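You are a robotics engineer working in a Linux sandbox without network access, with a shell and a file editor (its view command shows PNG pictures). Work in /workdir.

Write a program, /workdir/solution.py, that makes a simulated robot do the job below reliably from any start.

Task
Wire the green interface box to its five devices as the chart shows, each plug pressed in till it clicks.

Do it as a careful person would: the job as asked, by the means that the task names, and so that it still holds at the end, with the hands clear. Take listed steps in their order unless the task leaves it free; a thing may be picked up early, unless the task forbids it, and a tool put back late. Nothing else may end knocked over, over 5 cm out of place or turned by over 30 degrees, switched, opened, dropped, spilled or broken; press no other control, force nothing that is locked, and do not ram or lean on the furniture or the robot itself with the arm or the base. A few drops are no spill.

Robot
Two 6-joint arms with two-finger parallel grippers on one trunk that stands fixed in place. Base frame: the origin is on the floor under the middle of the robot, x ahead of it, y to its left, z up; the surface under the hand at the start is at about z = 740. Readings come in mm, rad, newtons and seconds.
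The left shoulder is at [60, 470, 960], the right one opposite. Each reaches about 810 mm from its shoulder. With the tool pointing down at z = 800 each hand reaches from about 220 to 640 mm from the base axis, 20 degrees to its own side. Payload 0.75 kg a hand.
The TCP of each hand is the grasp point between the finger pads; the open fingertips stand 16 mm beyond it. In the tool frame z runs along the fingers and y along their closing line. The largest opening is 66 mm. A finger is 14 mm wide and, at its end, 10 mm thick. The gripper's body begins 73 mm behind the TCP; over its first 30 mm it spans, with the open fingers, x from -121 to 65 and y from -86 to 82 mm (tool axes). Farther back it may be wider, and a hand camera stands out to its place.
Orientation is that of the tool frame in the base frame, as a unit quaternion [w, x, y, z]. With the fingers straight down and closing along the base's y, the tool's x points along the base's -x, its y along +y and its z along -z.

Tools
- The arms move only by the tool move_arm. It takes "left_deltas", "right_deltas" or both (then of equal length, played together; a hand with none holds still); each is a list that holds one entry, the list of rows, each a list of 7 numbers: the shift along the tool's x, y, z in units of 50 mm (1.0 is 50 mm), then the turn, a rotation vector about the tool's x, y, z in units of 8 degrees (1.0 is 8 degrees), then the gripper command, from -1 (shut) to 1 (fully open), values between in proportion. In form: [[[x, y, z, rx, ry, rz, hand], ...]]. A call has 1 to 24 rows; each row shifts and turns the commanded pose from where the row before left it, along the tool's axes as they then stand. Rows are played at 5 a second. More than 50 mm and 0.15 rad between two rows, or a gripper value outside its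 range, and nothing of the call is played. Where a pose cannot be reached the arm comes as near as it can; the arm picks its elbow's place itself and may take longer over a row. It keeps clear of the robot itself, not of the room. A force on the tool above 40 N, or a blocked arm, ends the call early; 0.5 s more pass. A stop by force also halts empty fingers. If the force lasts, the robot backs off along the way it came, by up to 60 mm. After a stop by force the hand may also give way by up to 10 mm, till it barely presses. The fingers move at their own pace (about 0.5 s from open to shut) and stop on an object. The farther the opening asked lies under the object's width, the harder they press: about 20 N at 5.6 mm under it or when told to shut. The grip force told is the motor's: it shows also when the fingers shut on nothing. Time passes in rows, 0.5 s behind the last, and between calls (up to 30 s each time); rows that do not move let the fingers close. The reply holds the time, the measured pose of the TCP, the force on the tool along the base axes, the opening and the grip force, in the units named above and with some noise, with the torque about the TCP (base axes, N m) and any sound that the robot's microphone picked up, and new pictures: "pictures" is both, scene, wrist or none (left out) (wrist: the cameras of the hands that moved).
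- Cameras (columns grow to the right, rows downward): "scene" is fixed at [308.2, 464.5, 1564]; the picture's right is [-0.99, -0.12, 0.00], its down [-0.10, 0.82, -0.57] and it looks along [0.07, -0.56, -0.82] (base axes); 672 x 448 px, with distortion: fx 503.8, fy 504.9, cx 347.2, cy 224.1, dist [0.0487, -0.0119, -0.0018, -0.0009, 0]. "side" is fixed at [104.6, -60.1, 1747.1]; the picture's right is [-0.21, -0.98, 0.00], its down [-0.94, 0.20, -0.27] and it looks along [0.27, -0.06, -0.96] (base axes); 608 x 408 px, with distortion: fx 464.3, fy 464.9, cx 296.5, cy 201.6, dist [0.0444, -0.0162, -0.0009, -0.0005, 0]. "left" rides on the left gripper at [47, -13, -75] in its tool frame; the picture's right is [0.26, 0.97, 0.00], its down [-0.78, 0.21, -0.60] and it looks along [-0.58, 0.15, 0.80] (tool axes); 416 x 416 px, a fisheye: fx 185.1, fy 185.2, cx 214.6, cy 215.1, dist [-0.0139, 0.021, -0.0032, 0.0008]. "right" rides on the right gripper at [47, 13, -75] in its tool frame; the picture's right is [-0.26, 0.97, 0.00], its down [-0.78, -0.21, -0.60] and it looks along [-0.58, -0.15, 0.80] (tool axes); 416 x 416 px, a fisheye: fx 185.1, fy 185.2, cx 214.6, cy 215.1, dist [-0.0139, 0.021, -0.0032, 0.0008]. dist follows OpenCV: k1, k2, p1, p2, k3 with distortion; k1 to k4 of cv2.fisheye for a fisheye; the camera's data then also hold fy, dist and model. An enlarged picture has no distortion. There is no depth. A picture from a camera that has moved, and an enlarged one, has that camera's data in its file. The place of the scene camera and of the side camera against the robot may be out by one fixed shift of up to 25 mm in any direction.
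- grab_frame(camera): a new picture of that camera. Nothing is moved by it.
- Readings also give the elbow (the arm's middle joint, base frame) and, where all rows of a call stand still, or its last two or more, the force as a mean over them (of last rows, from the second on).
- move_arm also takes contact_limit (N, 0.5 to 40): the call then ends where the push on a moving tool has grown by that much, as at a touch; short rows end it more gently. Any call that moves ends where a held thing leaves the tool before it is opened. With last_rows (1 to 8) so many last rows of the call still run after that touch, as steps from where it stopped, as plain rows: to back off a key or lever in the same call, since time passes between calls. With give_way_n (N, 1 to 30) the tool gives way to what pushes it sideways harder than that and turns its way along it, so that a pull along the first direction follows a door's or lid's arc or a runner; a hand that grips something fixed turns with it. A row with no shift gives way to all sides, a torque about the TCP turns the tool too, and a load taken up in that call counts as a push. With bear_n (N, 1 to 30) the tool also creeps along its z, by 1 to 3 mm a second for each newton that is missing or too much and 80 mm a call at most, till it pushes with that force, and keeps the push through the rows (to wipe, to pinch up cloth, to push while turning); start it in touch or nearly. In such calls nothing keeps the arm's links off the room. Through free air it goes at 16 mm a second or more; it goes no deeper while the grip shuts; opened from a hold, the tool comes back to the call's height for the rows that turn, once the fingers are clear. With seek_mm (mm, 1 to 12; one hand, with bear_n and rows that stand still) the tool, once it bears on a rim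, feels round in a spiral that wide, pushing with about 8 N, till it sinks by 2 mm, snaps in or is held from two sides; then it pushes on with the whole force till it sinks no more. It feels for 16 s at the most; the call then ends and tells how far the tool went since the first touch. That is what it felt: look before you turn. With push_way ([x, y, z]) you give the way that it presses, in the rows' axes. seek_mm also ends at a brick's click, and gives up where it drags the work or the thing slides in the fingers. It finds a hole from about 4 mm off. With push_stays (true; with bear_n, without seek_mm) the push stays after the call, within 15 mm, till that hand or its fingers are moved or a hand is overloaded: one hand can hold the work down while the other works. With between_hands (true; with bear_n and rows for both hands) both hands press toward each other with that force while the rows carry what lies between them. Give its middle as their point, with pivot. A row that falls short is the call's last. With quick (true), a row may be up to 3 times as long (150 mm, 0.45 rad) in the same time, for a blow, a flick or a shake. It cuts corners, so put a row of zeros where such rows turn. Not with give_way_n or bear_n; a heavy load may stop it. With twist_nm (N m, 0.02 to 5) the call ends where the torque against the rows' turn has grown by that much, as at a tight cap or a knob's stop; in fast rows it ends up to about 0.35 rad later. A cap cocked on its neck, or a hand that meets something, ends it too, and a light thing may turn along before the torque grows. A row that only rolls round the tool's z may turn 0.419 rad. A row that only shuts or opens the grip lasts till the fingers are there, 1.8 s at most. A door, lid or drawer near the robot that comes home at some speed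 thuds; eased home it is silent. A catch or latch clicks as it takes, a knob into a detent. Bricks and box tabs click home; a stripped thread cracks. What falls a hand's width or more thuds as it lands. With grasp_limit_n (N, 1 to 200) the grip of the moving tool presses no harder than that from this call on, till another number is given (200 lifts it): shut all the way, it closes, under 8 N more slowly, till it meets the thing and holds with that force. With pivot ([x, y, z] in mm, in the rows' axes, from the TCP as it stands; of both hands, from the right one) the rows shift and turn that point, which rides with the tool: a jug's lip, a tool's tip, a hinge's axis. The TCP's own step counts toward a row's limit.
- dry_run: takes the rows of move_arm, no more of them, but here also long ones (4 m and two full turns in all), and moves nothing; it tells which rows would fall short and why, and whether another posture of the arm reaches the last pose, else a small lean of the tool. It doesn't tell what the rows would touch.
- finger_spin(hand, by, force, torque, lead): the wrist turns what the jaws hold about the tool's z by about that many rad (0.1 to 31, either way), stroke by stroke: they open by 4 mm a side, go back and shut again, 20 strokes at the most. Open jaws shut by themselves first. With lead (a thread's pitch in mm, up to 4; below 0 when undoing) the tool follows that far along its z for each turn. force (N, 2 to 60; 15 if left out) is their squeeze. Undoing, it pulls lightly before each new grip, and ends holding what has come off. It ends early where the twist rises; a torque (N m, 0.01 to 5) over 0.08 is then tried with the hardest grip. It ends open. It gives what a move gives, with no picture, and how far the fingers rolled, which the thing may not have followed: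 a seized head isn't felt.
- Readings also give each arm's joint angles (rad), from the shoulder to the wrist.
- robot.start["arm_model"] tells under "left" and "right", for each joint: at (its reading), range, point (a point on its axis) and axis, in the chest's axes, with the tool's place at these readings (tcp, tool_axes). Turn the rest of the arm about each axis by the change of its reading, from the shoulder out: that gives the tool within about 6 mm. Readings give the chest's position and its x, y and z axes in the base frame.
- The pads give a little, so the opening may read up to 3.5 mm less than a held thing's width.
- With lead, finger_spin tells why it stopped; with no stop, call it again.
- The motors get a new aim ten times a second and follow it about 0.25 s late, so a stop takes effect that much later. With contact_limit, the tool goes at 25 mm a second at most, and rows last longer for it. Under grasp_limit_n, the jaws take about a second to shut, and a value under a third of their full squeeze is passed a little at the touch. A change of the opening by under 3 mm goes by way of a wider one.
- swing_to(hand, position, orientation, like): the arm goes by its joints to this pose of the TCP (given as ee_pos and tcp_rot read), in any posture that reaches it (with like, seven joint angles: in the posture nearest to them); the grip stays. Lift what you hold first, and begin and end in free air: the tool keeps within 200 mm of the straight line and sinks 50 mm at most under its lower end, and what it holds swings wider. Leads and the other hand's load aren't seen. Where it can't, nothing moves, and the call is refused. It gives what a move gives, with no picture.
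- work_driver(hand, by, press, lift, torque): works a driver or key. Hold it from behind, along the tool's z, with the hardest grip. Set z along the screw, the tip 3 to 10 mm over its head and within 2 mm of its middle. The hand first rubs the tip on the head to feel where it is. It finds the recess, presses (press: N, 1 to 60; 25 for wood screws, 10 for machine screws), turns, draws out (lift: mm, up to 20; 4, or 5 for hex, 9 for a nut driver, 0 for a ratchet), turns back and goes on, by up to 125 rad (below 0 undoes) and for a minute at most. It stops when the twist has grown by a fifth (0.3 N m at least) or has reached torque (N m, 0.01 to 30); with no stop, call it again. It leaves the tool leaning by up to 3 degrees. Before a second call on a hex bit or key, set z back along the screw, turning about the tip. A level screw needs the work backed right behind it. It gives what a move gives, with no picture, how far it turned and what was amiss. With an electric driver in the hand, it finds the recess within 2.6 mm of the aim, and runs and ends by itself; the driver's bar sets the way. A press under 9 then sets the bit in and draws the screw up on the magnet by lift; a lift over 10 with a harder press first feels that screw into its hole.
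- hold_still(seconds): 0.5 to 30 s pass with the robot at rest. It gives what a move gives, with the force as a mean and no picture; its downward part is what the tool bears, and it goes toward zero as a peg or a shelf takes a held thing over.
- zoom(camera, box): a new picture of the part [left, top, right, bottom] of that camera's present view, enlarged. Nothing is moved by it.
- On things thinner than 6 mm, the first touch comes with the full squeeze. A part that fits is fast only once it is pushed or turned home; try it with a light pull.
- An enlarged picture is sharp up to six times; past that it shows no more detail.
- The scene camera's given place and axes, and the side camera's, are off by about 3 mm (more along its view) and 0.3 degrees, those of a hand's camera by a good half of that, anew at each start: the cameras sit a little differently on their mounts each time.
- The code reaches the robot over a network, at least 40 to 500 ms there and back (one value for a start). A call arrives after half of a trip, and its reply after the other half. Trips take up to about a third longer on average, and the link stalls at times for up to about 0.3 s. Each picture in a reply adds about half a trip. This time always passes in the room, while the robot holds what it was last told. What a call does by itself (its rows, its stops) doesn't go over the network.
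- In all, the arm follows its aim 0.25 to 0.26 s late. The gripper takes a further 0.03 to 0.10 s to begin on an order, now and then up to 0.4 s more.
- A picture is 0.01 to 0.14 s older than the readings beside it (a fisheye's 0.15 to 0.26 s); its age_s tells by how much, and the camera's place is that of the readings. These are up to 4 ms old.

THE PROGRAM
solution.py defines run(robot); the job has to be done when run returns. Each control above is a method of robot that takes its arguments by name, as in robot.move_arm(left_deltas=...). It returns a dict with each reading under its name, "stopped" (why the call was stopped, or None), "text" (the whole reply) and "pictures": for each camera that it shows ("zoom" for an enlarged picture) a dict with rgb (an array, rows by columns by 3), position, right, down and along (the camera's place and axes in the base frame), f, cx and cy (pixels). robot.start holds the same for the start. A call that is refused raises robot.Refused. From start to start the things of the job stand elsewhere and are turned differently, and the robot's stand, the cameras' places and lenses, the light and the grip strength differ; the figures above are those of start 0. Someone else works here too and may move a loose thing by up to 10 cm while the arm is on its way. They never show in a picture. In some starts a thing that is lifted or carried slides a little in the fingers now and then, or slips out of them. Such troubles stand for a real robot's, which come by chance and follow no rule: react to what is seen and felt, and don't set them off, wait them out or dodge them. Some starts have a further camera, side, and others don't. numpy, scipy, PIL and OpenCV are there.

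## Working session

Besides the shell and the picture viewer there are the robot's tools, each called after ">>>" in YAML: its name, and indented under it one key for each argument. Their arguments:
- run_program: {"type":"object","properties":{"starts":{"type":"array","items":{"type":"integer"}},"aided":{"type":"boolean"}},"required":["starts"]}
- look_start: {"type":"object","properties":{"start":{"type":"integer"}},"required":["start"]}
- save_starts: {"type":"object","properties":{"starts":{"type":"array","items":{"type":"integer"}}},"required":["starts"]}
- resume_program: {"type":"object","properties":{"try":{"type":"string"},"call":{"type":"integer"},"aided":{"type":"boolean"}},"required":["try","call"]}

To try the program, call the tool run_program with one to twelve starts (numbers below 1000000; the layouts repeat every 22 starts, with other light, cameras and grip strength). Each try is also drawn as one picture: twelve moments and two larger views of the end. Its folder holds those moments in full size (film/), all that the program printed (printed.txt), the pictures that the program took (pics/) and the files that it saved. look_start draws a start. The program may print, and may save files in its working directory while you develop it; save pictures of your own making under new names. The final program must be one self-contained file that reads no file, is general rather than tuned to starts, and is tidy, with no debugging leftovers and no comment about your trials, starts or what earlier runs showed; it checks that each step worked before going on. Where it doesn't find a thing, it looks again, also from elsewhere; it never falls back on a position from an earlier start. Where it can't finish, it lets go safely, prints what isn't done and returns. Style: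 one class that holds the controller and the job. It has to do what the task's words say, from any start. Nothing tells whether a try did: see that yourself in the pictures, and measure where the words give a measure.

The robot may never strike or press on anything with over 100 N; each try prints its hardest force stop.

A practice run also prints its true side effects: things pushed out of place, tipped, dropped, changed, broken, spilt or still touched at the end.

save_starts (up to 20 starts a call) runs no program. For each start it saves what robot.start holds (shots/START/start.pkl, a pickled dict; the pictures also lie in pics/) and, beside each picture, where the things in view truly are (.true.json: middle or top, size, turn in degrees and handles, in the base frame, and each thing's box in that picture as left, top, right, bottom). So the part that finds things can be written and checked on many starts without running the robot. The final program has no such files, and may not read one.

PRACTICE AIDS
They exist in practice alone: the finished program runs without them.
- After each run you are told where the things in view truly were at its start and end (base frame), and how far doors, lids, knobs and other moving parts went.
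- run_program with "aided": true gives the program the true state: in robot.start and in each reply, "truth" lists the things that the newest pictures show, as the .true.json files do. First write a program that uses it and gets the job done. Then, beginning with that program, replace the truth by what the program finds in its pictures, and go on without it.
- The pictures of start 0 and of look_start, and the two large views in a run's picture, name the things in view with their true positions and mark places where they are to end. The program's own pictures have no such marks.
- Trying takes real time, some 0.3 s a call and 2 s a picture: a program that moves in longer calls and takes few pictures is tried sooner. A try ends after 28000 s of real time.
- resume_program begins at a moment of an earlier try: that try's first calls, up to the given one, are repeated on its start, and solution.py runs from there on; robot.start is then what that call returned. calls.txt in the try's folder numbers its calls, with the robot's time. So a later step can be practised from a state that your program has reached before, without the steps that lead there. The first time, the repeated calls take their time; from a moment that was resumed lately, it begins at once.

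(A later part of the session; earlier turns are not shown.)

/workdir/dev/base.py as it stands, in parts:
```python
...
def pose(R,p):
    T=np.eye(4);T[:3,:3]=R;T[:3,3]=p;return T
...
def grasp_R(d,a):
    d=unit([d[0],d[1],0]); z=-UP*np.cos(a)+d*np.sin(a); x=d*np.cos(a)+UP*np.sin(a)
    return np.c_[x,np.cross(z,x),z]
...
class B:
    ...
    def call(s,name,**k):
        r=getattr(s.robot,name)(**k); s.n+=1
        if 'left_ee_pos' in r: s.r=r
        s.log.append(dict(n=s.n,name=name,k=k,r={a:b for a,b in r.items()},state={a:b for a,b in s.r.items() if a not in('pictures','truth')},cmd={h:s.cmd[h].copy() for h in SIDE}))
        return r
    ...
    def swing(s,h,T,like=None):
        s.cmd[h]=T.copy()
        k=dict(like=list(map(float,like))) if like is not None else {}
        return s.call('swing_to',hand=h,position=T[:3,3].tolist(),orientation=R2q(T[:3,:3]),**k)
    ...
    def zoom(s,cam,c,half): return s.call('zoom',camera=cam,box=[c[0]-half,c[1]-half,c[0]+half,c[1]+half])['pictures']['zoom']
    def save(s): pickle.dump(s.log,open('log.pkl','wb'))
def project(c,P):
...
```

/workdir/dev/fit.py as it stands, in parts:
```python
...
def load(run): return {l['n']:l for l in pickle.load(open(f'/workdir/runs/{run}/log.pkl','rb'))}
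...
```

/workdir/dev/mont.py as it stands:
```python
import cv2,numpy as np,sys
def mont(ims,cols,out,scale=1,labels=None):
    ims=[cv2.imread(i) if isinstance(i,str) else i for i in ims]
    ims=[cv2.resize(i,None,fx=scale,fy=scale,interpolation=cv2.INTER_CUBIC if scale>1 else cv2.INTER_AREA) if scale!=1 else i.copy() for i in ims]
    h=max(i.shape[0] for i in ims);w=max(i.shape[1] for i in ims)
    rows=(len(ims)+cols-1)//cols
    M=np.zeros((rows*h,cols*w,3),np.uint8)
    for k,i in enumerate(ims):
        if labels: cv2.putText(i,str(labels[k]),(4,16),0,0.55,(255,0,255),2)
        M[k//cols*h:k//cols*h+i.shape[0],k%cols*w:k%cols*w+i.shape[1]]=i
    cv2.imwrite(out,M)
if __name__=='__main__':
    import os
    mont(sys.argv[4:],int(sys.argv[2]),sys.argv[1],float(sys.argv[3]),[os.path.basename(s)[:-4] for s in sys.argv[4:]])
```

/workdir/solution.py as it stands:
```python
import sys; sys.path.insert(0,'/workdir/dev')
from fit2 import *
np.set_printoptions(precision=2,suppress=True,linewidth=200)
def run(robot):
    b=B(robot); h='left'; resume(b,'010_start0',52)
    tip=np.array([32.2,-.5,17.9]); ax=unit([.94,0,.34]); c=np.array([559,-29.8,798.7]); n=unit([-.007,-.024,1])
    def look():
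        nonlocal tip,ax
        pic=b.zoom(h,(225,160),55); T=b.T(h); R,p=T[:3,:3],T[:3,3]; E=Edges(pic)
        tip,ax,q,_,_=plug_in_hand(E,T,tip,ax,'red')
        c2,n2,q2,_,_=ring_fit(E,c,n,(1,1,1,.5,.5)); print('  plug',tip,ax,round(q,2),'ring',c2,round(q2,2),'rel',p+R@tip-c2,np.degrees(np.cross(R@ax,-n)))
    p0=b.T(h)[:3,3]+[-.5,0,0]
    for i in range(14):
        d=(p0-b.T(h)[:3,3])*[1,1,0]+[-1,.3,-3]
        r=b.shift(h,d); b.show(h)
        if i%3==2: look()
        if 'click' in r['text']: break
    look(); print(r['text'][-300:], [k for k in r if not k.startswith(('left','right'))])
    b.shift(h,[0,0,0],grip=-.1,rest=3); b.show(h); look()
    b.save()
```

View /workdir/start0/pics/000_scene.png

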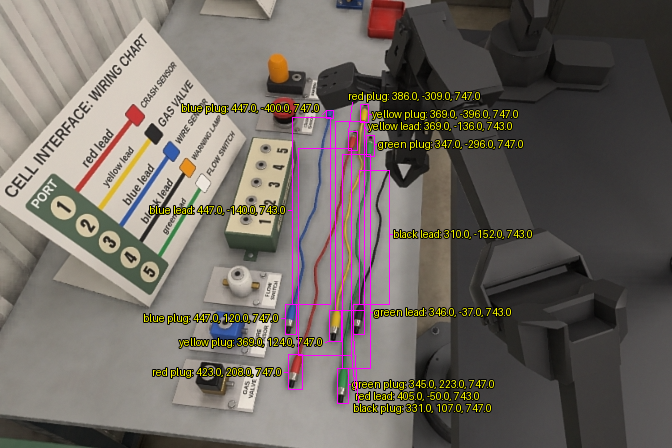

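```bash
cd /workdir; ls runs/00[4-9]*/pics runs/011*/pics | head -150 | tr '\n' ' '; cat runs/008_start0/solution.py; cat shots/0/pics/000_scene.true.json | python3 -c "
import json,sys
d=json.load(sys.stdin)
for t in d['things']: print({k:v for k,v in t.items() if k!='box'})" | head -30
```

```text
runs/004_start0/pics: 000_left.json 000_left.png 000_right.json 000_right.png 000_scene.json 000_scene.png 000_side.json 000_side.png 003_scene.json 003_scene.png 004_zoom.json 004_zoom.png 005_zoom.json 005_zoom.png 006_zoom.json 006_zoom.png 007_zoom.json 007_zoom.png 008_zoom.json 008_zoom.png 009_side.json 009_side.png 010_zoom.json 010_zoom.png 011_zoom.json 011_zoom.png 012_zoom.json 012_zoom.png 013_zoom.json 013_zoom.png 016_left.json 016_left.png 017_zoom.json 017_zoom.png  runs/005_start0/pics: 000_left.json 000_left.png 000_right.json 000_right.png 000_scene.json 000_scene.png 000_side.json 000_side.png 008_left.json 008_left.png 014_left.json 014_left.png 020_left.json 020_left.png 021_zoom.json 021_zoom.png 022_zoom.json 022_zoom.png 023_zoom.json 023_zoom.png  runs/006_start0/pics: 024_zoom.json 024_zoom.png 033_zoom.json 033_zoom.png 035_zoom.json 035_zoom.png 037_zoom.json 037_zoom.png 041_left.json 041_left.png 042_zoom.json 042_zoom.png 043_scene.json 043_scene.png 044_side.json 044_side.png 045_zoom.json 045_zoom.png  runs/007_start0/pics: 000_left.json 000_left.png 000_right.json 000_right.png 000_scene.json 000_scene.png 000_side.json 000_side.png  runs/007_start1/pics: 000_left.json 000_left.png 000_right.json 000_right.png 000_scene.json 000_scene.png 000_side.json 000_side.png  runs/008_start0/pics: 047_zoom.json 047_zoom.png 050_zoom.json 050_zoom.png 052_zoom.json 052_zoom.png 054_zoom.json 054_zoom.png 059_zoom.json 059_zoom.png 062_zoom.json 062_zoom.png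 066_zoom.json 066_zoom.png 069_zoom.json 069_zoom.png  runs/009_start0/pics: 060_zoom.json 060_zoom.png 063_zoom.json 063_zoom.png 065_zoom.json 065_zoom.png  runs/011_start0/pics: 000_left.json 000_left.png 000_right.json 000_right.png 000_scene.json 000_scene.png 000_side.json 000_side.png  runs/011_start1/pics: 000_left.json 000_left.png 000_right.json 000_right.png 000_scene.json 000_scene.png 000_side.json 000_side.png import sys; sys.path.insert(0,'/workdir/dev')
from fit import *
np.set_printoptions(precision=2,suppress=True,linewidth=200)
def run(robot):
    b=B(robot); h='left'; resume(b,'006_start0',38)
    tip=np.array([28.7,-1,21.2]); ax=unit([.91,0,.4]); c=np.array([560,-29.6,797.8]); n=UP
    def look(ring=True):
        nonlocal tip,ax,c,n
        pic=b.zoom(h,(232,150),50); T=b.T(h); R,p=T[:3,:3],T[:3,3]
        t,a,q=fit_plug(pic,p+R@tip,R@ax); tip,ax=R.T@(t-p),R.T@a
        c,n,q2=fit_ring(pic,c,n,search=5); print('  plug',tip,ax,round(q,2),'ring',c,n,round(q2,2),'rel',t-c,np.degrees(np.cross(a,-n)))
    def aim(z):
        R=b.T(h)[:3,:3]; R=align(R@ax,-n)@R; return pose(R,c+z*n-R@tip)
    for z in (14,8,4):
        T=aim(z); servo(b,h,T,3); b.show(h); print('  miss',(b.T(h)@np.r_[tip,1]-T@np.r_[tip,1])[:3]); look()
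    for z in (1,-2,-5):
        T=aim(z); servo(b,h,T,2); b.show(h); print('  miss',(b.T(h)@np.r_[tip,1]-T@np.r_[tip,1])[:3])
    look()
    for i in range(6):
        b.shift(h,[0,0,-3]); b.show(h)
        if i%2: look()
    b.save()
{'name': 'yellow lead', 'centre': [369.0, -136.0, 743.0], 'corners': [[369.0, 99.0, 747.0], [369.0, -371.0, 747.0], [369.0, -371.0, 747.0], [369.0, 99.0, 747.0]], 'top_z': 748.0}
{'name': 'yellow plug', 'centre': [369.0, 124.0, 747.0], 'size': [15.0, 15.0, 53.0], 'yaw': 180.0, 'tilt': 90, 'foot_top_z': [740.0, 755.0]}
{'name': 'yellow plug', 'centre': [369.0, -396.0, 747.0], 'size': [15.0, 15.0, 53.0], 'yaw': 1.0, 'tilt': 90, 'foot_top_z': [740.0, 755.0]}
{'name': 'blue lead', 'centre': [447.0, -140.0, 743.0], 'corners': [[447.0, 95.0, 747.0], [447.0, -375.0, 747.0], [447.0, -375.0, 747.0], [447.0, 95.0, 747.0]], 'top_z': 748.0}
{'name': 'blue plug', 'centre': [447.0, 120.0, 747.0], 'size': [15.0, 15.0, 53.0], 'yaw': 2.0, 'tilt': 90, 'foot_top_z': [740.0, 755.0]}
{'name': 'blue plug', 'centre': [447.0, -400.0, 747.0], 'size': [15.0, 15.0, 53.0], 'yaw': 2.0, 'tilt': 90, 'foot_top_z': [740.0, 755.0]}
{'name': 'green lead', 'centre': [346.0, -37.0, 743.0], 'corners': [[345.0, 198.0, 747.0], [347.0, -272.0, 747.0], [347.0, -272.0, 747.0], [345.0, 198.0, 747.0]], 'top_z': 748.0}
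{'name': 'green plug', 'centre': [345.0, 223.0, 747.0], 'size': [15.0, 15.0, 53.0], 'yaw': 180.0, 'tilt': 90, 'foot_top_z': [740.0, 755.0]}
{'name': 'green plug', 'centre': [347.0, -296.0, 747.0], 'size': [15.0, 15.0, 53.0], 'yaw': 9.0, 'tilt': 90, 'foot_top_z': [740.0, 755.0]}
{'name': 'red lead', 'centre': [405.0, -50.0, 743.0], 'corners': [[388.0, -285.0, 747.0], [388.0, -285.0, 747.0], [422.0, 184.0, 747.0], [422.0, 184.0, 747.0]], 'top_z': 748.0}
{'name': 'red plug', 'centre': [423.0, 208.0, 747.0], 'size': [15.0, 15.0, 53.0], 'yaw': 169.0, 'tilt': 90, 'foot_top_z': [740.0, 755.0]}
{'name': 'red plug', 'centre': [386.0, -309.0, 747.0], 'size': [15.0, 15.0, 53.0], 'yaw': -4.0, 'tilt': 90, 'foot_top_z': [740.0, 755.0]}
{'name': 'black lead', 'centre': [310.0, -152.0, 743.0], 'corners': [[294.0, -387.0, 747.0], [294.0, -387.0, 747.0], [329.0, 82.0, 747.0], [329.0, 82.0, 747.0]], 'top_z': 748.0}
{'name': 'black plug', 'centre': [331.0, 107.0, 747.0], 'size': [15.0, 15.0, 53.0], 'yaw': 176.0, 'tilt': 90, 'foot_top_z': [739.0, 756.0]}
{'name': 'black plug', 'centre': [292.0, -411.0, 747.0], 'size': [15.0, 15.0, 53.0], 'yaw': -4.0, 'tilt': 90, 'foot_top_z': [739.0, 756.0]}
```

View /workdir/runs/012_start0/film.png

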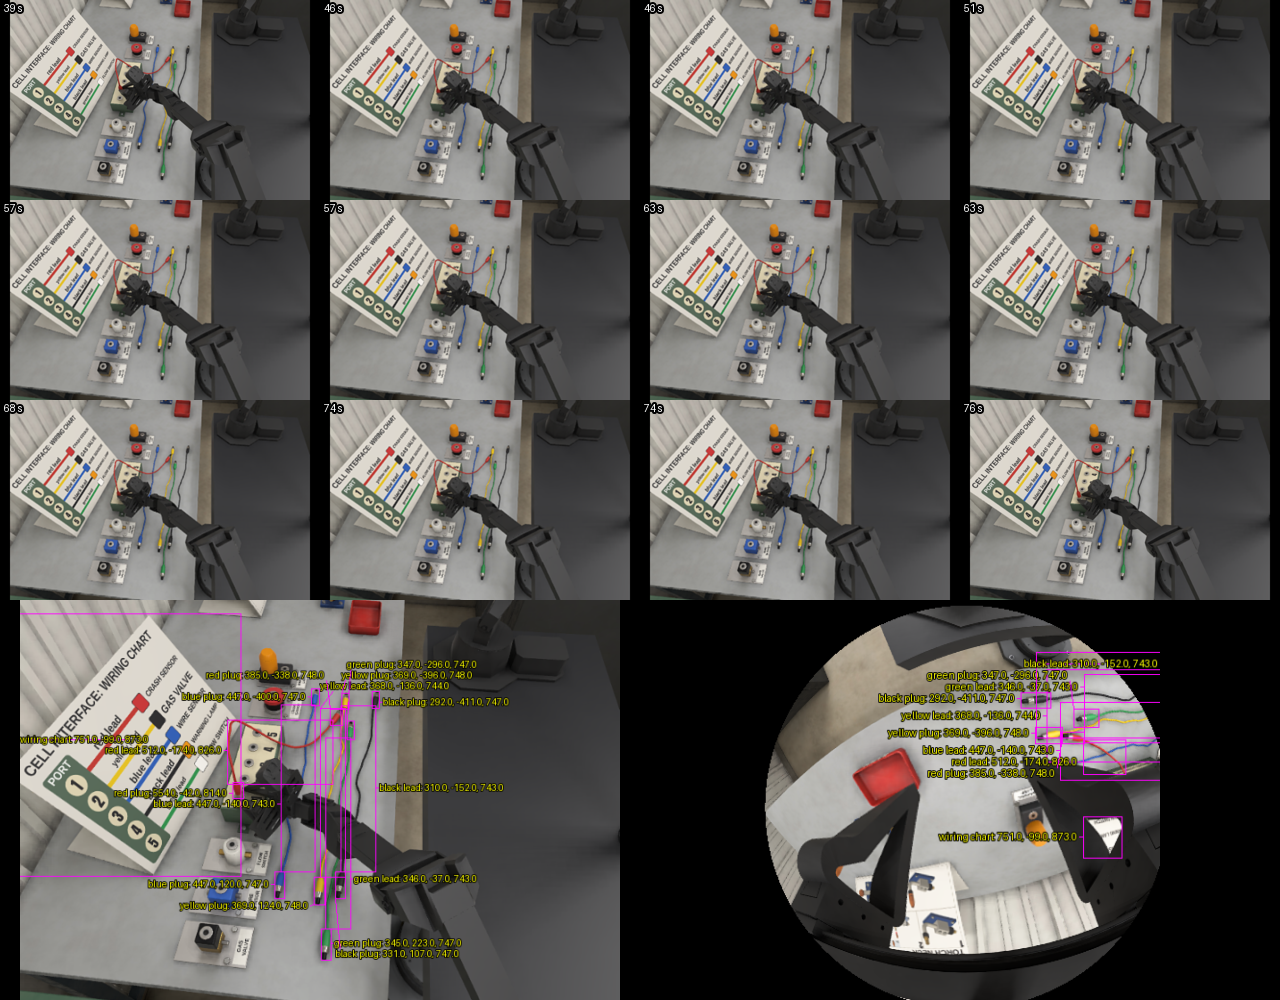

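```bash
cd /workdir; cat > solution.py <<'EOF'
import sys; sys.path.insert(0,'/workdir/dev')
from fit2 import *
def view(h,x,y,z,pitch):
    R=grasp_R([-1,0,0],-np.radians(pitch)); return pose(R,np.array([x,y,z])-R@[47,13*SIDE[h],-75])
def run(robot):
    b=B(robot)
    def go(h,T): b.swing(h,T,like=max(ik(h,T),key=lambda q:-abs(q[4])))
    def zoomat(h,pic,P,half):
        c=np.clip(project(pic,P),half,415-half); b.zoom(h,[int(v) for v in c],half)
    def grab(h): return b.call('grab_frame',camera=h)['pictures'][h]
    for h in SIDE: go(h,view(h,340,-270*SIDE[h],1040,3))
    for h in SIDE: p=grab(h); zoomat(h,p,[340,-270*SIDE[h],747],100)
    for h in SIDE: go(h,view(h,465,-250*SIDE[h],1040,15))
    for h in SIDE: p=grab(h); zoomat(h,p,[530,-270*SIDE[h],795],110)
    go('right',view('right',300,-560,1060,0))
    h='left'; go(h,view(h,465,0,1040,15)); p=grab(h); zoomat(h,p,[530,-60,795],110)
    go(h,view(h,420,0,1060,60)); p=grab(h); zoomat(h,p,[730,-50,880],110)
    b.save()
EOF
python3 - <<'EOF'
import json,glob
for s in range(22):
    o={}
    for f in glob.glob(f'/workdir/shots/{s}/pics/*.true.json'):
        for t in json.load(open(f))['things']:
            if 'lead' not in t['name'] and 'plug' not in t['name']: o[t['name']]=(t['centre'],t.get('size'),t.get('yaw'))
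    print(s,o)
EOF
```

```text
0 {}
1 {}
2 {'wiring chart': ([794.0, -193.0, 873.0], [420.0, 193.0, 265.0], -87.0)}
3 {}
4 {'wiring chart': ([719.0, -127.0, 873.0], [420.0, 193.0, 265.0], -89.0)}
5 {'wiring chart': ([739.0, -70.0, 873.0], [420.0, 193.0, 265.0], -97.0)}
6 {}
7 {}
8 {}
9 {'wiring chart': ([696.0, -88.0, 873.0], [420.0, 193.0, 265.0], -83.0)}
10 {}
11 {'wiring chart': ([782.0, 33.0, 873.0], [420.0, 193.0, 265.0], -87.0)}
12 {}
13 {}
14 {}
15 {}
16 {}
17 {}
18 {'wiring chart': ([760.0, -14.0, 873.0], [420.0, 193.0, 265.0], -97.0)}
19 {'yellow wire guide': ([519.0, 664.0, 764.0], [33.0, 14.0, 48.0], -90.0)}
20 {}
21 {}
```

>>> run_program:
  starts: [2,3,4,5,6,7,8,9,10,11,12,13]

```text
start 2: the program crashed; ended at 10 s after 13 calls; force stops 0; side effects: none; picture: runs/013_start2/film.png
truly, at the start (base frame, mm): yellow lead middle [421.0, -214.0, 743.0]; yellow plug middle [419.0, 46.0, 747.0], turned -180.0 degrees; yellow plug middle [424.0, -473.0, 747.0], turned 2.0 degrees; blue lead middle [447.0, -140.0, 743.0]; blue plug middle [447.0, 120.0, 747.0], turned 2.0 degrees; blue plug middle [447.0, -400.0, 747.0], turned 2.0 degrees; green lead middle [271.0, -113.0, 743.0]; green plug middle [281.0, 147.0, 747.0], turned 178.0 degrees; green plug middle [261.0, -372.0, 747.0], turned 0.0 degrees; red lead middle [386.0, -124.0, 743.0]; red plug middle [373.0, 135.0, 747.0], turned -179.0 degrees; red plug middle [399.0, -383.0, 747.0], turned 3.0 degrees; black lead middle [329.0, -110.0, 743.0]; black plug middle [326.0, 149.0, 747.0], turned -179.0 degrees; black plug middle [335.0, -370.0, 747.0], turned 1.0 degrees; wiring chart middle [794.0, -193.0, 873.0], turned -87.0 degrees
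truly, at the end (base frame, mm): yellow lead middle [421.0, -214.0, 743.0]; yellow plug middle [419.0, 46.0, 747.0], turned -180.0 degrees; yellow plug middle [424.0, -473.0, 747.0], turned 2.0 degrees; blue lead middle [447.0, -140.0, 743.0]; blue plug middle [447.0, 120.0, 747.0], turned 2.0 degrees; blue plug middle [447.0, -400.0, 747.0], turned 2.0 degrees; green lead middle [271.0, -113.0, 743.0]; green plug middle [281.0, 147.0, 747.0], turned 178.0 degrees; green plug middle [261.0, -372.0, 747.0], turned 0.0 degrees; red lead middle [386.0, -124.0, 743.0]; red plug middle [399.0, -383.0, 747.0], turned 3.0 degrees; black lead middle [329.0, -110.0, 743.0]; black plug middle [326.0, 149.0, 747.0], turned -179.0 degrees; black plug middle [335.0, -370.0, 747.0], turned 1.0 degrees; yellow wire guide middle [519.0, 464.0, 764.0], turned -90.0 degrees; red scrap tray middle [344.0, -740.0, 754.0], turned -90.0 degrees
Traceback (most recent call last):
  File "solution.py", line 16, in run
    h='left'; go(h,view(h,465,0,1040,15)); p=grab(h); zoomat(h,p,[530,-60,795],110)
              ~~^^^^^^^^^^^^^^^^^^^^^^^^^
  File "solution.py", line 7, in go
    def go(h,T): b.swing(h,T,like=max(ik(h,T),key=lambda q:-abs(q[4])))
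                                  ~~~^^^^^^^^^^^^^^^^^^^^^^^^^^^^^^^^^
ValueError: max() iterable argument is empty

start 3: the program crashed; ended at 8 s after 13 calls; force stops 0; side effects: none; picture: runs/013_start3/film.png
truly, at the start (base frame, mm): yellow lead middle [374.0, -95.0, 743.0]; yellow plug middle [361.0, 164.0, 747.0], turned -177.0 degrees; yellow plug middle [388.0, -355.0, 747.0], turned 4.0 degrees; blue lead middle [447.0, -43.0, 743.0]; blue plug middle [448.0, 217.0, 747.0], turned 1.0 degrees; blue plug middle [445.0, -302.0, 747.0], turned 1.0 degrees; green lead middle [269.0, -63.0, 743.0]; green plug middle [283.0, 196.0, 747.0], turned 177.0 degrees; green plug middle [255.0, -322.0, 747.0], turned 4.0 degrees; red lead middle [398.0, -18.0, 743.0]; red plug middle [391.0, 241.0, 747.0], turned 180.0 degrees; red plug middle [405.0, -278.0, 747.0], turned 2.0 degrees; black lead middle [302.0, 12.0, 743.0]; black plug middle [300.0, 271.0, 747.0], turned -179.0 degrees; black plug middle [308.0, -248.0, 747.0], turned 1.0 degrees
truly, at the end (base frame, mm): yellow lead middle [374.0, -95.0, 743.0]; yellow plug middle [361.0, 164.0, 747.0], turned -177.0 degrees; yellow plug middle [388.0, -355.0, 747.0], turned 4.0 degrees; blue lead middle [447.0, -43.0, 743.0]; blue plug middle [448.0, 217.0, 747.0], turned 1.0 degrees; blue plug middle [445.0, -302.0, 747.0], turned 1.0 degrees; green lead middle [269.0, -63.0, 743.0]; green plug middle [283.0, 196.0, 747.0], turned 177.0 degrees; green plug middle [255.0, -322.0, 747.0], turned 4.0 degrees; red lead middle [398.0, -18.0, 743.0]; red plug middle [391.0, 241.0, 747.0], turned 180.0 degrees; red plug middle [405.0, -278.0, 747.0], turned 2.0 degrees; black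 lead middle [302.0, 12.0, 743.0]; black plug middle [300.0, 271.0, 747.0], turned -179.0 degrees; black plug middle [308.0, -248.0, 747.0], turned 1.0 degrees; red scrap tray middle [344.0, -640.0, 754.0], turned -90.0 degrees
Traceback (most recent call last):
  File "solution.py", line 16, in run
    h='left'; go(h,view(h,465,0,1040,15)); p=grab(h); zoomat(h,p,[530,-60,795],110)
              ~~^^^^^^^^^^^^^^^^^^^^^^^^^
  File "solution.py", line 7, in go
    def go(h,T): b.swing(h,T,like=max(ik(h,T),key=lambda q:-abs(q[4])))
                                  ~~~^^^^^^^^^^^^^^^^^^^^^^^^^^^^^^^^^
ValueError: max() iterable argument is empty

start 4: the program crashed; ended at 14 s after 13 calls; force stops 0; side effects: none; picture: runs/013_start4/film.png
truly, at the start (base frame, mm): yellow lead middle [359.0, -153.0, 743.0]; yellow plug middle [354.0, 106.0, 747.0], turned -179.0 degrees; yellow plug middle [365.0, -412.0, 747.0], turned 3.0 degrees; blue lead middle [445.0, -66.0, 743.0]; blue plug middle [440.0, 194.0, 747.0], turned 2.0 degrees; blue plug middle [448.0, -325.0, 747.0], turned 2.0 degrees; green lead middle [277.0, -31.0, 743.0]; green plug middle [259.0, 228.0, 747.0], turned -176.0 degrees; green plug middle [296.0, -290.0, 747.0], turned 6.0 degrees; red lead middle [389.0, 9.0, 743.0]; red plug middle [394.0, 268.0, 747.0], turned 173.0 degrees; red plug middle [385.0, -251.0, 747.0], turned -1.0 degrees; black lead middle [339.0, 56.0, 743.0]; black plug middle [347.0, 315.0, 747.0], turned 179.0 degrees; black plug middle [334.0, -204.0, 747.0], turned -1.0 degrees; wiring chart middle [719.0, -127.0, 873.0], turned -89.0 degrees
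truly, at the end (base frame, mm): yellow lead middle [359.0, -153.0, 743.0]; yellow plug middle [354.0, 106.0, 747.0], turned -179.0 degrees; yellow plug middle [365.0, -412.0, 747.0], turned 3.0 degrees; blue lead middle [445.0, -66.0, 743.0]; blue plug middle [440.0, 194.0, 747.0], turned 2.0 degrees; blue plug middle [448.0, -325.0, 747.0], turned 2.0 degrees; green lead middle [277.0, -31.0, 743.0]; green plug middle [259.0, 228.0, 747.0], turned -176.0 degrees; green plug middle [296.0, -290.0, 747.0], turned 6.0 degrees; red lead middle [389.0, 9.0, 743.0]; red plug middle [394.0, 268.0, 747.0], turned 173.0 degrees; red plug middle [385.0, -251.0, 747.0], turned -1.0 degrees; black lead middle [339.0, 56.0, 743.0]; black plug middle [347.0, 315.0, 747.0], turned 179.0 degrees; black plug middle [334.0, -204.0, 747.0], turned -1.0 degrees; red scrap tray middle [344.0, -640.0, 754.0], turned -90.0 degrees
Traceback (most recent call last):
  File "solution.py", line 16, in run
    h='left'; go(h,view(h,465,0,1040,15)); p=grab(h); zoomat(h,p,[530,-60,795],110)
              ~~^^^^^^^^^^^^^^^^^^^^^^^^^
  File "solution.py", line 7, in go
    def go(h,T): b.swing(h,T,like=max(ik(h,T),key=lambda q:-abs(q[4])))
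                                  ~~~^^^^^^^^^^^^^^^^^^^^^^^^^^^^^^^^^
ValueError: max() iterable argument is empty

start 5: the program crashed; ended at 12 s after 13 calls; force stops 0; side effects: none; picture: runs/013_start5/film.png
truly, at the start (base frame, mm): yellow lead middle [331.0, -224.0, 744.0]; yellow plug middle [308.0, 34.0, 747.0], turned -175.0 degrees; yellow plug middle [359.0, -482.0, 747.0], turned 6.0 degrees; blue lead middle [394.0, -152.0, 743.0]; blue plug middle [393.0, 108.0, 747.0], turned -179.0 degrees; blue plug middle [393.0, -412.0, 747.0], turned 0.0 degrees; green lead middle [223.0, -223.0, 743.0]; green plug middle [211.0, 36.0, 747.0], turned -178.0 degrees; green plug middle [235.0, -482.0, 747.0], turned 4.0 degrees; red lead middle [391.0, -57.0, 745.0]; red plug middle [314.0, 184.0, 747.0], turned 20.0 degrees; red plug middle [370.0, -300.0, 747.0], turned 152.0 degrees; black lead middle [325.0, -6.0, 746.0]; black plug middle [379.0, 247.0, 747.0], turned 175.0 degrees; black plug middle [281.0, -259.0, 747.0], turned -1.0 degrees; wiring chart middle [739.0, -70.0, 873.0], turned -97.0 degrees
truly, at the end (base frame, mm): yellow lead middle [331.0, -224.0, 744.0]; yellow plug middle [308.0, 34.0, 747.0], turned -175.0 degrees; yellow plug middle [359.0, -482.0, 747.0], turned 6.0 degrees; blue lead middle [394.0, -152.0, 743.0]; blue plug middle [393.0, 108.0, 747.0], turned -179.0 degrees; blue plug middle [393.0, -412.0, 747.0], turned 0.0 degrees; green lead middle [223.0, -223.0, 743.0]; green plug middle [211.0, 36.0, 747.0], turned -178.0 degrees; green plug middle [235.0, -482.0, 747.0], turned 4.0 degrees; red lead middle [391.0, -57.0, 745.0]; red plug middle [314.0, 184.0, 747.0], turned 20.0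 degrees; red plug middle [370.0, -300.0, 747.0], turned 152.0 degrees; black lead middle [325.0, -6.0, 746.0]; black plug middle [379.0, 247.0, 747.0], turned 175.0 degrees; black plug middle [281.0, -259.0, 747.0], turned -1.0 degrees; yellow wire guide middle [469.0, 464.0, 764.0], turned -90.0 degrees
Traceback (most recent call last):
  File "solution.py", line 16, in run
    h='left'; go(h,view(h,465,0,1040,15)); p=grab(h); zoomat(h,p,[530,-60,795],110)
              ~~^^^^^^^^^^^^^^^^^^^^^^^^^
  File "solution.py", line 7, in go
    def go(h,T): b.swing(h,T,like=max(ik(h,T),key=lambda q:-abs(q[4])))
                                  ~~~^^^^^^^^^^^^^^^^^^^^^^^^^^^^^^^^^
ValueError: max() iterable argument is empty

start 6: the program crashed; ended at 9 s after 13 calls; force stops 0; side effects: none; picture: runs/013_start6/film.png
truly, at the start (base frame, mm): yellow lead middle [369.0, -36.0, 743.0]; yellow plug middle [369.0, 224.0, 747.0], turned 180.0 degrees; yellow plug middle [369.0, -296.0, 747.0], turned 1.0 degrees; blue lead middle [447.0, -40.0, 743.0]; blue plug middle [447.0, 220.0, 747.0], turned 2.0 degrees; blue plug middle [447.0, -300.0, 747.0], turned 2.0 degrees; green lead middle [269.0, -12.0, 743.0]; green plug middle [269.0, 248.0, 747.0], turned 180.0 degrees; green plug middle [269.0, -271.0, 747.0], turned 2.0 degrees; red lead middle [410.0, 13.0, 743.0]; red plug middle [405.0, 273.0, 747.0], turned 179.0 degrees; red plug middle [416.0, -246.0, 747.0], turned 1.0 degrees; black lead middle [344.0, 38.0, 743.0]; black plug middle [343.0, 298.0, 747.0], turned -180.0 degrees; black plug middle [347.0, -221.0, 747.0], turned 0.0 degrees
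truly, at the end (base frame, mm): yellow lead middle [369.0, -36.0, 743.0]; yellow plug middle [369.0, 224.0, 747.0], turned 180.0 degrees; yellow plug middle [369.0, -296.0, 747.0], turned 1.0 degrees; blue lead middle [447.0, -40.0, 743.0]; blue plug middle [447.0, 220.0, 747.0], turned 2.0 degrees; blue plug middle [447.0, -300.0, 747.0], turned 2.0 degrees; green lead middle [269.0, -12.0, 743.0]; green plug middle [269.0, 248.0, 747.0], turned 180.0 degrees; green plug middle [269.0, -271.0, 747.0], turned 2.0 degrees; red lead middle [410.0, 13.0, 743.0]; red plug middle [405.0, 273.0, 747.0], turned 179.0 degrees; red plug middle [416.0, -246.0, 747.0], turned 1.0 degrees; black lead middle [344.0, 38.0, 743.0]; black plug middle [343.0, 298.0, 747.0], turned -180.0 degrees; black plug middle [347.0, -221.0, 747.0], turned 0.0 degrees; red scrap tray middle [344.0, -640.0, 754.0], turned -90.0 degrees
Traceback (most recent call last):
  File "solution.py", line 16, in run
    h='left'; go(h,view(h,465,0,1040,15)); p=grab(h); zoomat(h,p,[530,-60,795],110)
              ~~^^^^^^^^^^^^^^^^^^^^^^^^^
  File "solution.py", line 7, in go
    def go(h,T): b.swing(h,T,like=max(ik(h,T),key=lambda q:-abs(q[4])))
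                                  ~~~^^^^^^^^^^^^^^^^^^^^^^^^^^^^^^^^^
ValueError: max() iterable argument is empty

start 7: the program crashed; ended at 14 s after 13 calls; force stops 0; side effects: none; picture: runs/013_start7/film.png
truly, at the start (base frame, mm): yellow lead middle [354.0, 60.0, 743.0]; yellow plug middle [332.0, 318.0, 747.0], turned 165.0 degrees; yellow plug middle [381.0, -199.0, 747.0], turned 4.0 degrees; blue lead middle [439.0, -99.0, 743.0]; blue plug middle [450.0, 160.0, 747.0], turned -2.0 degrees; blue plug middle [418.0, -357.0, 747.0], turned -10.0 degrees; green lead middle [270.0, 5.0, 743.0]; green plug middle [272.0, 265.0, 747.0], turned 179.0 degrees; green plug middle [269.0, -254.0, 747.0], turned 1.0 degrees; red lead middle [402.0, -55.0, 744.0]; red plug middle [366.0, 199.0, 747.0], turned -158.0 degrees; red plug middle [379.0, -312.0, 747.0], turned -12.0 degrees; black lead middle [372.0, 84.0, 745.0]; black plug middle [404.0, 340.0, 747.0], turned 180.0 degrees; black plug middle [322.0, -170.0, 747.0], turned -9.0 degrees
truly, at the end (base frame, mm): yellow lead middle [354.0, 60.0, 743.0]; yellow plug middle [332.0, 318.0, 747.0], turned 165.0 degrees; yellow plug middle [381.0, -199.0, 747.0], turned 4.0 degrees; blue lead middle [439.0, -99.0, 743.0]; blue plug middle [450.0, 160.0, 747.0], turned -2.0 degrees; blue plug middle [418.0, -357.0, 747.0], turned -10.0 degrees; green lead middle [270.0, 5.0, 743.0]; green plug middle [272.0, 265.0, 747.0], turned 179.0 degrees; green plug middle [269.0, -254.0, 747.0], turned 1.0 degrees; red lead middle [402.0, -55.0, 744.0]; red plug middle [366.0, 199.0, 747.0], turned -158.0 degrees; red plug middle [379.0, -312.0, 747.0], turned -12.0 degrees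; black lead middle [372.0, 84.0, 745.0]; black plug middle [404.0, 340.0, 747.0], turned 180.0 degrees; black plug middle [322.0, -170.0, 747.0], turned -9.0 degrees; red scrap tray middle [344.0, -640.0, 754.0], turned -90.0 degrees
Traceback (most recent call last):
  File "solution.py", line 16, in run
    h='left'; go(h,view(h,465,0,1040,15)); p=grab(h); zoomat(h,p,[530,-60,795],110)
              ~~^^^^^^^^^^^^^^^^^^^^^^^^^
  File "solution.py", line 7, in go
    def go(h,T): b.swing(h,T,like=max(ik(h,T),key=lambda q:-abs(q[4])))
                                  ~~~^^^^^^^^^^^^^^^^^^^^^^^^^^^^^^^^^
ValueError: max() iterable argument is empty

start 8: the program crashed; ended at 11 s after 13 calls; force stops 0; side effects: none; picture: runs/013_start8/film.png
truly, at the start (base frame, mm): yellow lead middle [373.0, -73.0, 751.0]; yellow plug middle [352.0, 182.0, 747.0], turned -9.0 degrees; yellow plug middle [437.0, -324.0, 747.0], turned -165.0 degrees; blue lead middle [444.0, 24.0, 743.0]; blue plug middle [443.0, 284.0, 747.0], turned 2.0 degrees; blue plug middle [446.0, -235.0, 747.0], turned 2.0 degrees; green lead middle [275.0, 30.0, 743.0]; green plug middle [279.0, 290.0, 747.0], turned 179.0 degrees; green plug middle [271.0, -229.0, 747.0], turned 1.0 degrees; red lead middle [390.0, 29.0, 743.0]; red plug middle [384.0, 287.0, 747.0], turned -177.0 degrees; red plug middle [386.0, -231.0, 747.0], turned 1.0 degrees; black lead middle [341.0, -6.0, 743.0]; black plug middle [340.0, 254.0, 747.0], turned 180.0 degrees; black plug middle [345.0, -265.0, 747.0], turned 1.0 degrees
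truly, at the end (base frame, mm): yellow lead middle [373.0, -73.0, 751.0]; yellow plug middle [352.0, 182.0, 747.0], turned -9.0 degrees; yellow plug middle [437.0, -324.0, 747.0], turned -165.0 degrees; blue lead middle [444.0, 24.0, 743.0]; blue plug middle [443.0, 284.0, 747.0], turned 2.0 degrees; blue plug middle [446.0, -235.0, 747.0], turned 2.0 degrees; green lead middle [275.0, 30.0, 743.0]; green plug middle [279.0, 290.0, 747.0], turned 179.0 degrees; green plug middle [271.0, -229.0, 747.0], turned 1.0 degrees; red lead middle [390.0, 29.0, 743.0]; red plug middle [384.0, 287.0, 747.0], turned -177.0 degrees; red plug middle [386.0, -231.0, 747.0], turned 1.0 degrees; black lead middle [341.0, -6.0, 743.0]; black plug middle [340.0, 254.0, 747.0], turned 180.0 degrees; black plug middle [345.0, -265.0, 747.0], turned 1.0 degrees; red scrap tray middle [344.0, -590.0, 754.0], turned -90.0 degrees
Traceback (most recent call last):
  File "solution.py", line 16, in run
    h='left'; go(h,view(h,465,0,1040,15)); p=grab(h); zoomat(h,p,[530,-60,795],110)
              ~~^^^^^^^^^^^^^^^^^^^^^^^^^
  File "solution.py", line 7, in go
    def go(h,T): b.swing(h,T,like=max(ik(h,T),key=lambda q:-abs(q[4])))
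                                  ~~~^^^^^^^^^^^^^^^^^^^^^^^^^^^^^^^^^
ValueError: max() iterable argument is empty

start 9: the program crashed; ended at 11 s after 13 calls; force stops 0; side effects: none; picture: runs/013_start9/film.png
truly, at the start (base frame, mm): yellow lead middle [321.0, -137.0, 743.0]; yellow plug middle [350.0, 118.0, 747.0], turned 156.0 degrees; yellow plug middle [319.0, -397.0, 747.0], turned 173.0 degrees; blue lead middle [397.0, -140.0, 743.0]; blue plug middle [397.0, 120.0, 747.0], turned 2.0 degrees; blue plug middle [397.0, -400.0, 747.0], turned 2.0 degrees; green lead middle [222.0, -121.0, 743.0]; green plug middle [208.0, 138.0, 747.0], turned -177.0 degrees; green plug middle [236.0, -380.0, 747.0], turned 5.0 degrees; red lead middle [355.0, -206.0, 744.0]; red plug middle [350.0, 54.0, 748.0], turned -176.0 degrees; red plug middle [365.0, -466.0, 748.0], turned 2.0 degrees; black lead middle [327.0, -59.0, 746.0]; black plug middle [298.0, 199.0, 748.0], turned -177.0 degrees; black plug middle [339.0, -315.0, 748.0], turned -14.0 degrees; wiring chart middle [696.0, -88.0, 873.0], turned -83.0 degrees
truly, at the end (base frame, mm): yellow lead middle [321.0, -137.0, 743.0]; yellow plug middle [350.0, 118.0, 747.0], turned 156.0 degrees; yellow plug middle [319.0, -397.0, 747.0], turned 173.0 degrees; blue lead middle [397.0, -140.0, 743.0]; blue plug middle [397.0, 120.0, 747.0], turned 2.0 degrees; blue plug middle [397.0, -400.0, 747.0], turned 2.0 degrees; green lead middle [222.0, -121.0, 743.0]; green plug middle [208.0, 138.0, 747.0], turned -177.0 degrees; green plug middle [236.0, -380.0, 747.0], turned 5.0 degrees; red lead middle [355.0, -206.0, 744.0]; red plug middle [350.0, 54.0, 748.0], turned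 -176.0 degrees; red plug middle [365.0, -466.0, 748.0], turned 2.0 degrees; black lead middle [327.0, -59.0, 746.0]; black plug middle [298.0, 199.0, 748.0], turned -177.0 degrees; black plug middle [339.0, -315.0, 748.0], turned -14.0 degrees; red scrap tray middle [294.0, -740.0, 754.0], turned -90.0 degrees
Traceback (most recent call last):
  File "solution.py", line 16, in run
    h='left'; go(h,view(h,465,0,1040,15)); p=grab(h); zoomat(h,p,[530,-60,795],110)
              ~~^^^^^^^^^^^^^^^^^^^^^^^^^
  File "solution.py", line 7, in go
    def go(h,T): b.swing(h,T,like=max(ik(h,T),key=lambda q:-abs(q[4])))
                                  ~~~^^^^^^^^^^^^^^^^^^^^^^^^^^^^^^^^^
ValueError: max() iterable argument is empty

start 10: the program crashed; ended at 11 s after 13 calls; force stops 0; side effects: none; picture: runs/013_start10/film.png
truly, at the start (base frame, mm): yellow lead middle [364.0, -98.0, 743.0]; yellow plug middle [346.0, 159.0, 747.0], turned -179.0 degrees; yellow plug middle [371.0, -357.0, 747.0], turned 151.0 degrees; blue lead middle [448.0, -44.0, 744.0]; blue plug middle [452.0, 215.0, 747.0], turned -179.0 degrees; blue plug middle [442.0, -304.0, 747.0], turned -1.0 degrees; green lead middle [280.0, 22.0, 743.0]; green plug middle [264.0, 281.0, 747.0], turned -177.0 degrees; green plug middle [295.0, -237.0, 747.0], turned 5.0 degrees; red lead middle [436.0, 101.0, 743.0]; red plug middle [448.0, 360.0, 747.0], turned 0.0 degrees; red plug middle [424.0, -159.0, 747.0], turned -2.0 degrees; black lead middle [383.0, 53.0, 745.0]; black plug middle [399.0, 310.0, 747.0], turned -178.0 degrees; black plug middle [333.0, -200.0, 747.0], turned -12.0 degrees
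truly, at the end (base frame, mm): yellow lead middle [364.0, -98.0, 743.0]; yellow plug middle [346.0, 159.0, 747.0], turned -179.0 degrees; yellow plug middle [371.0, -357.0, 747.0], turned 151.0 degrees; blue lead middle [448.0, -44.0, 744.0]; blue plug middle [452.0, 215.0, 747.0], turned -179.0 degrees; blue plug middle [442.0, -304.0, 747.0], turned -1.0 degrees; green lead middle [280.0, 22.0, 743.0]; green plug middle [264.0, 281.0, 747.0], turned -177.0 degrees; green plug middle [295.0, -237.0, 747.0], turned 5.0 degrees; red lead middle [436.0, 101.0, 743.0]; red plug middle [448.0, 360.0, 747.0], turned 0.0 degrees; red plug middle [424.0, -159.0, 747.0], turned -2.0 degrees; black lead middle [383.0, 53.0, 745.0]; black plug middle [399.0, 310.0, 747.0], turned -178.0 degrees; black plug middle [333.0, -200.0, 747.0], turned -12.0 degrees; red scrap tray middle [344.0, -640.0, 754.0], turned -90.0 degrees
Traceback (most recent call last):
  File "solution.py", line 16, in run
    h='left'; go(h,view(h,465,0,1040,15)); p=grab(h); zoomat(h,p,[530,-60,795],110)
              ~~^^^^^^^^^^^^^^^^^^^^^^^^^
  File "solution.py", line 7, in go
    def go(h,T): b.swing(h,T,like=max(ik(h,T),key=lambda q:-abs(q[4])))
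                                  ~~~^^^^^^^^^^^^^^^^^^^^^^^^^^^^^^^^^
ValueError: max() iterable argument is empty

start 11: the program crashed; ended at 8 s after 13 calls; force stops 0; side effects: none; picture: runs/013_start11/film.png
truly, at the start (base frame, mm): yellow lead middle [374.0, -112.0, 743.0]; yellow plug middle [376.0, 147.0, 747.0], turned 179.0 degrees; yellow plug middle [374.0, -372.0, 747.0], turned 1.0 degrees; blue lead middle [444.0, -58.0, 743.0]; blue plug middle [447.0, 201.0, 747.0], turned 1.0 degrees; blue plug middle [441.0, -318.0, 747.0], turned 1.0 degrees; green lead middle [280.0, -174.0, 743.0]; green plug middle [258.0, 85.0, 747.0], turned -175.0 degrees; green plug middle [302.0, -432.0, 747.0], turned 12.0 degrees; red lead middle [406.0, -26.0, 743.0]; red plug middle [414.0, 234.0, 747.0], turned 176.0 degrees; red plug middle [397.0, -285.0, 747.0], turned -2.0 degrees; black lead middle [312.0, -16.0, 743.0]; black plug middle [323.0, 243.0, 747.0], turned 178.0 degrees; black plug middle [304.0, -275.0, 747.0], turned -2.0 degrees; wiring chart middle [782.0, 33.0, 873.0], turned -87.0 degrees
truly, at the end (base frame, mm): yellow lead middle [374.0, -112.0, 743.0]; yellow plug middle [376.0, 147.0, 747.0], turned 179.0 degrees; yellow plug middle [374.0, -372.0, 747.0], turned 1.0 degrees; blue lead middle [444.0, -58.0, 743.0]; blue plug middle [447.0, 201.0, 747.0], turned 1.0 degrees; blue plug middle [441.0, -318.0, 747.0], turned 1.0 degrees; green lead middle [280.0, -174.0, 743.0]; green plug middle [258.0, 85.0, 747.0], turned -175.0 degrees; green plug middle [302.0, -432.0, 747.0], turned 12.0 degrees; red lead middle [406.0, -26.0, 743.0]; red plug middle [414.0, 234.0, 747.0], turned 176.0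 degrees; red plug middle [397.0, -285.0, 747.0], turned -2.0 degrees; black lead middle [312.0, -16.0, 743.0]; black plug middle [323.0, 243.0, 747.0], turned 178.0 degrees; black plug middle [304.0, -275.0, 747.0], turned -2.0 degrees; red scrap tray middle [344.0, -690.0, 754.0], turned -90.0 degrees
Traceback (most recent call last):
  File "solution.py", line 16, in run
    h='left'; go(h,view(h,465,0,1040,15)); p=grab(h); zoomat(h,p,[530,-60,795],110)
              ~~^^^^^^^^^^^^^^^^^^^^^^^^^
  File "solution.py", line 7, in go
    def go(h,T): b.swing(h,T,like=max(ik(h,T),key=lambda q:-abs(q[4])))
                                  ~~~^^^^^^^^^^^^^^^^^^^^^^^^^^^^^^^^^
ValueError: max() iterable argument is empty

start 12: the program crashed; ended at 14 s after 13 calls; force stops 0; side effects: none; picture: runs/013_start12/film.png
truly, at the start (base frame, mm): yellow lead middle [393.0, -104.0, 743.0]; yellow plug middle [379.0, 155.0, 747.0], turned -177.0 degrees; yellow plug middle [409.0, -364.0, 747.0], turned 4.0 degrees; blue lead middle [452.0, -59.0, 743.0]; blue plug middle [454.0, 200.0, 747.0], turned 1.0 degrees; blue plug middle [451.0, -319.0, 747.0], turned 2.0 degrees; green lead middle [292.0, 23.0, 743.0]; green plug middle [297.0, 283.0, 747.0], turned 179.0 degrees; green plug middle [288.0, -236.0, 747.0], turned 1.0 degrees; red lead middle [426.0, 37.0, 743.0]; red plug middle [437.0, 296.0, 747.0], turned 176.0 degrees; red plug middle [416.0, -222.0, 747.0], turned -2.0 degrees; black lead middle [338.0, -33.0, 743.0]; black plug middle [344.0, 226.0, 747.0], turned 179.0 degrees; black plug middle [335.0, -293.0, 747.0], turned -1.0 degrees
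truly, at the end (base frame, mm): yellow lead middle [393.0, -104.0, 743.0]; yellow plug middle [379.0, 155.0, 747.0], turned -177.0 degrees; yellow plug middle [409.0, -364.0, 747.0], turned 4.0 degrees; blue lead middle [452.0, -59.0, 743.0]; blue plug middle [454.0, 200.0, 747.0], turned 1.0 degrees; blue plug middle [451.0, -319.0, 747.0], turned 2.0 degrees; green lead middle [292.0, 23.0, 743.0]; green plug middle [297.0, 283.0, 747.0], turned 179.0 degrees; green plug middle [288.0, -236.0, 747.0], turned 1.0 degrees; red lead middle [426.0, 37.0, 743.0]; red plug middle [437.0, 296.0, 747.0], turned 176.0 degrees; red plug middle [416.0, -222.0, 747.0], turned -2.0 degrees; black lead middle [338.0, -33.0, 743.0]; black plug middle [344.0, 226.0, 747.0], turned 179.0 degrees; black plug middle [335.0, -293.0, 747.0], turned -1.0 degrees; red scrap tray middle [344.0, -640.0, 754.0], turned -90.0 degrees
Traceback (most recent call last):
  File "solution.py", line 16, in run
    h='left'; go(h,view(h,465,0,1040,15)); p=grab(h); zoomat(h,p,[530,-60,795],110)
              ~~^^^^^^^^^^^^^^^^^^^^^^^^^
  File "solution.py", line 7, in go
    def go(h,T): b.swing(h,T,like=max(ik(h,T),key=lambda q:-abs(q[4])))
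                                  ~~~^^^^^^^^^^^^^^^^^^^^^^^^^^^^^^^^^
ValueError: max() iterable argument is empty

start 13: the program crashed; ended at 11 s after 13 calls; force stops 0; side effects: none; picture: runs/013_start13/film.png
truly, at the start (base frame, mm): yellow lead middle [368.0, -10.0, 743.0]; yellow plug middle [370.0, 250.0, 747.0], turned 179.0 degrees; yellow plug middle [368.0, -269.0, 747.0], turned 1.0 degrees; blue lead middle [452.0, -59.0, 743.0]; blue plug middle [449.0, 201.0, 747.0], turned 2.0 degrees; blue plug middle [455.0, -318.0, 747.0], turned 2.0 degrees; green lead middle [291.0, 48.0, 743.0]; green plug middle [289.0, 307.0, 747.0], turned -179.0 degrees; green plug middle [259.0, -207.0, 747.0], turned -16.0 degrees; red lead middle [411.0, -46.0, 743.0]; red plug middle [402.0, 213.0, 747.0], turned -180.0 degrees; red plug middle [421.0, -306.0, 747.0], turned 2.0 degrees; black lead middle [318.0, -88.0, 743.0]; black plug middle [318.0, 172.0, 747.0], turned -180.0 degrees; black plug middle [318.0, -348.0, 747.0], turned -2.0 degrees
truly, at the end (base frame, mm): yellow lead middle [368.0, -10.0, 743.0]; yellow plug middle [370.0, 250.0, 747.0], turned 179.0 degrees; yellow plug middle [368.0, -269.0, 747.0], turned 1.0 degrees; blue lead middle [452.0, -59.0, 743.0]; blue plug middle [449.0, 201.0, 747.0], turned 2.0 degrees; blue plug middle [455.0, -318.0, 747.0], turned 2.0 degrees; green lead middle [291.0, 48.0, 743.0]; green plug middle [289.0, 307.0, 747.0], turned -179.0 degrees; green plug middle [259.0, -207.0, 747.0], turned -16.0 degrees; red lead middle [411.0, -46.0, 743.0]; red plug middle [402.0, 213.0, 747.0], turned -180.0 degrees; red plug middle [421.0, -306.0, 747.0], turned 2.0 degrees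; black lead middle [318.0, -88.0, 743.0]; black plug middle [318.0, 172.0, 747.0], turned -180.0 degrees; black plug middle [318.0, -348.0, 747.0], turned -2.0 degrees; red scrap tray middle [344.0, -640.0, 754.0], turned -90.0 degrees
Traceback (most recent call last):
  File "solution.py", line 16, in run
    h='left'; go(h,view(h,465,0,1040,15)); p=grab(h); zoomat(h,p,[530,-60,795],110)
              ~~^^^^^^^^^^^^^^^^^^^^^^^^^
  File "solution.py", line 7, in go
    def go(h,T): b.swing(h,T,like=max(ik(h,T),key=lambda q:-abs(q[4])))
                                  ~~~^^^^^^^^^^^^^^^^^^^^^^^^^^^^^^^^^
ValueError: max() iterable argument is empty
```

```bash
cd /workdir; ls runs/013_start2/pics | tr '\n' ' '; cat runs/013_start2/pics/009_left.json 2>/dev/null | tr -d ' \n' | head -c 900; echo; python3 dev/mont.py out/a.png 4 1 $(ls runs/013_start5/pics/*.png | tail -8)
```

```text
000_left.json 000_left.png 000_right.json 000_right.png 000_scene.json 000_scene.png 000_side.json 000_side.png 003_left.json 003_left.png 004_zoom.json 004_zoom.png 005_right.json 005_right.png 006_zoom.json 006_zoom.png 010_left.json 010_left.png 011_zoom.json 011_zoom.png 012_right.json 012_right.png 013_zoom.json 013_zoom.png 
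```

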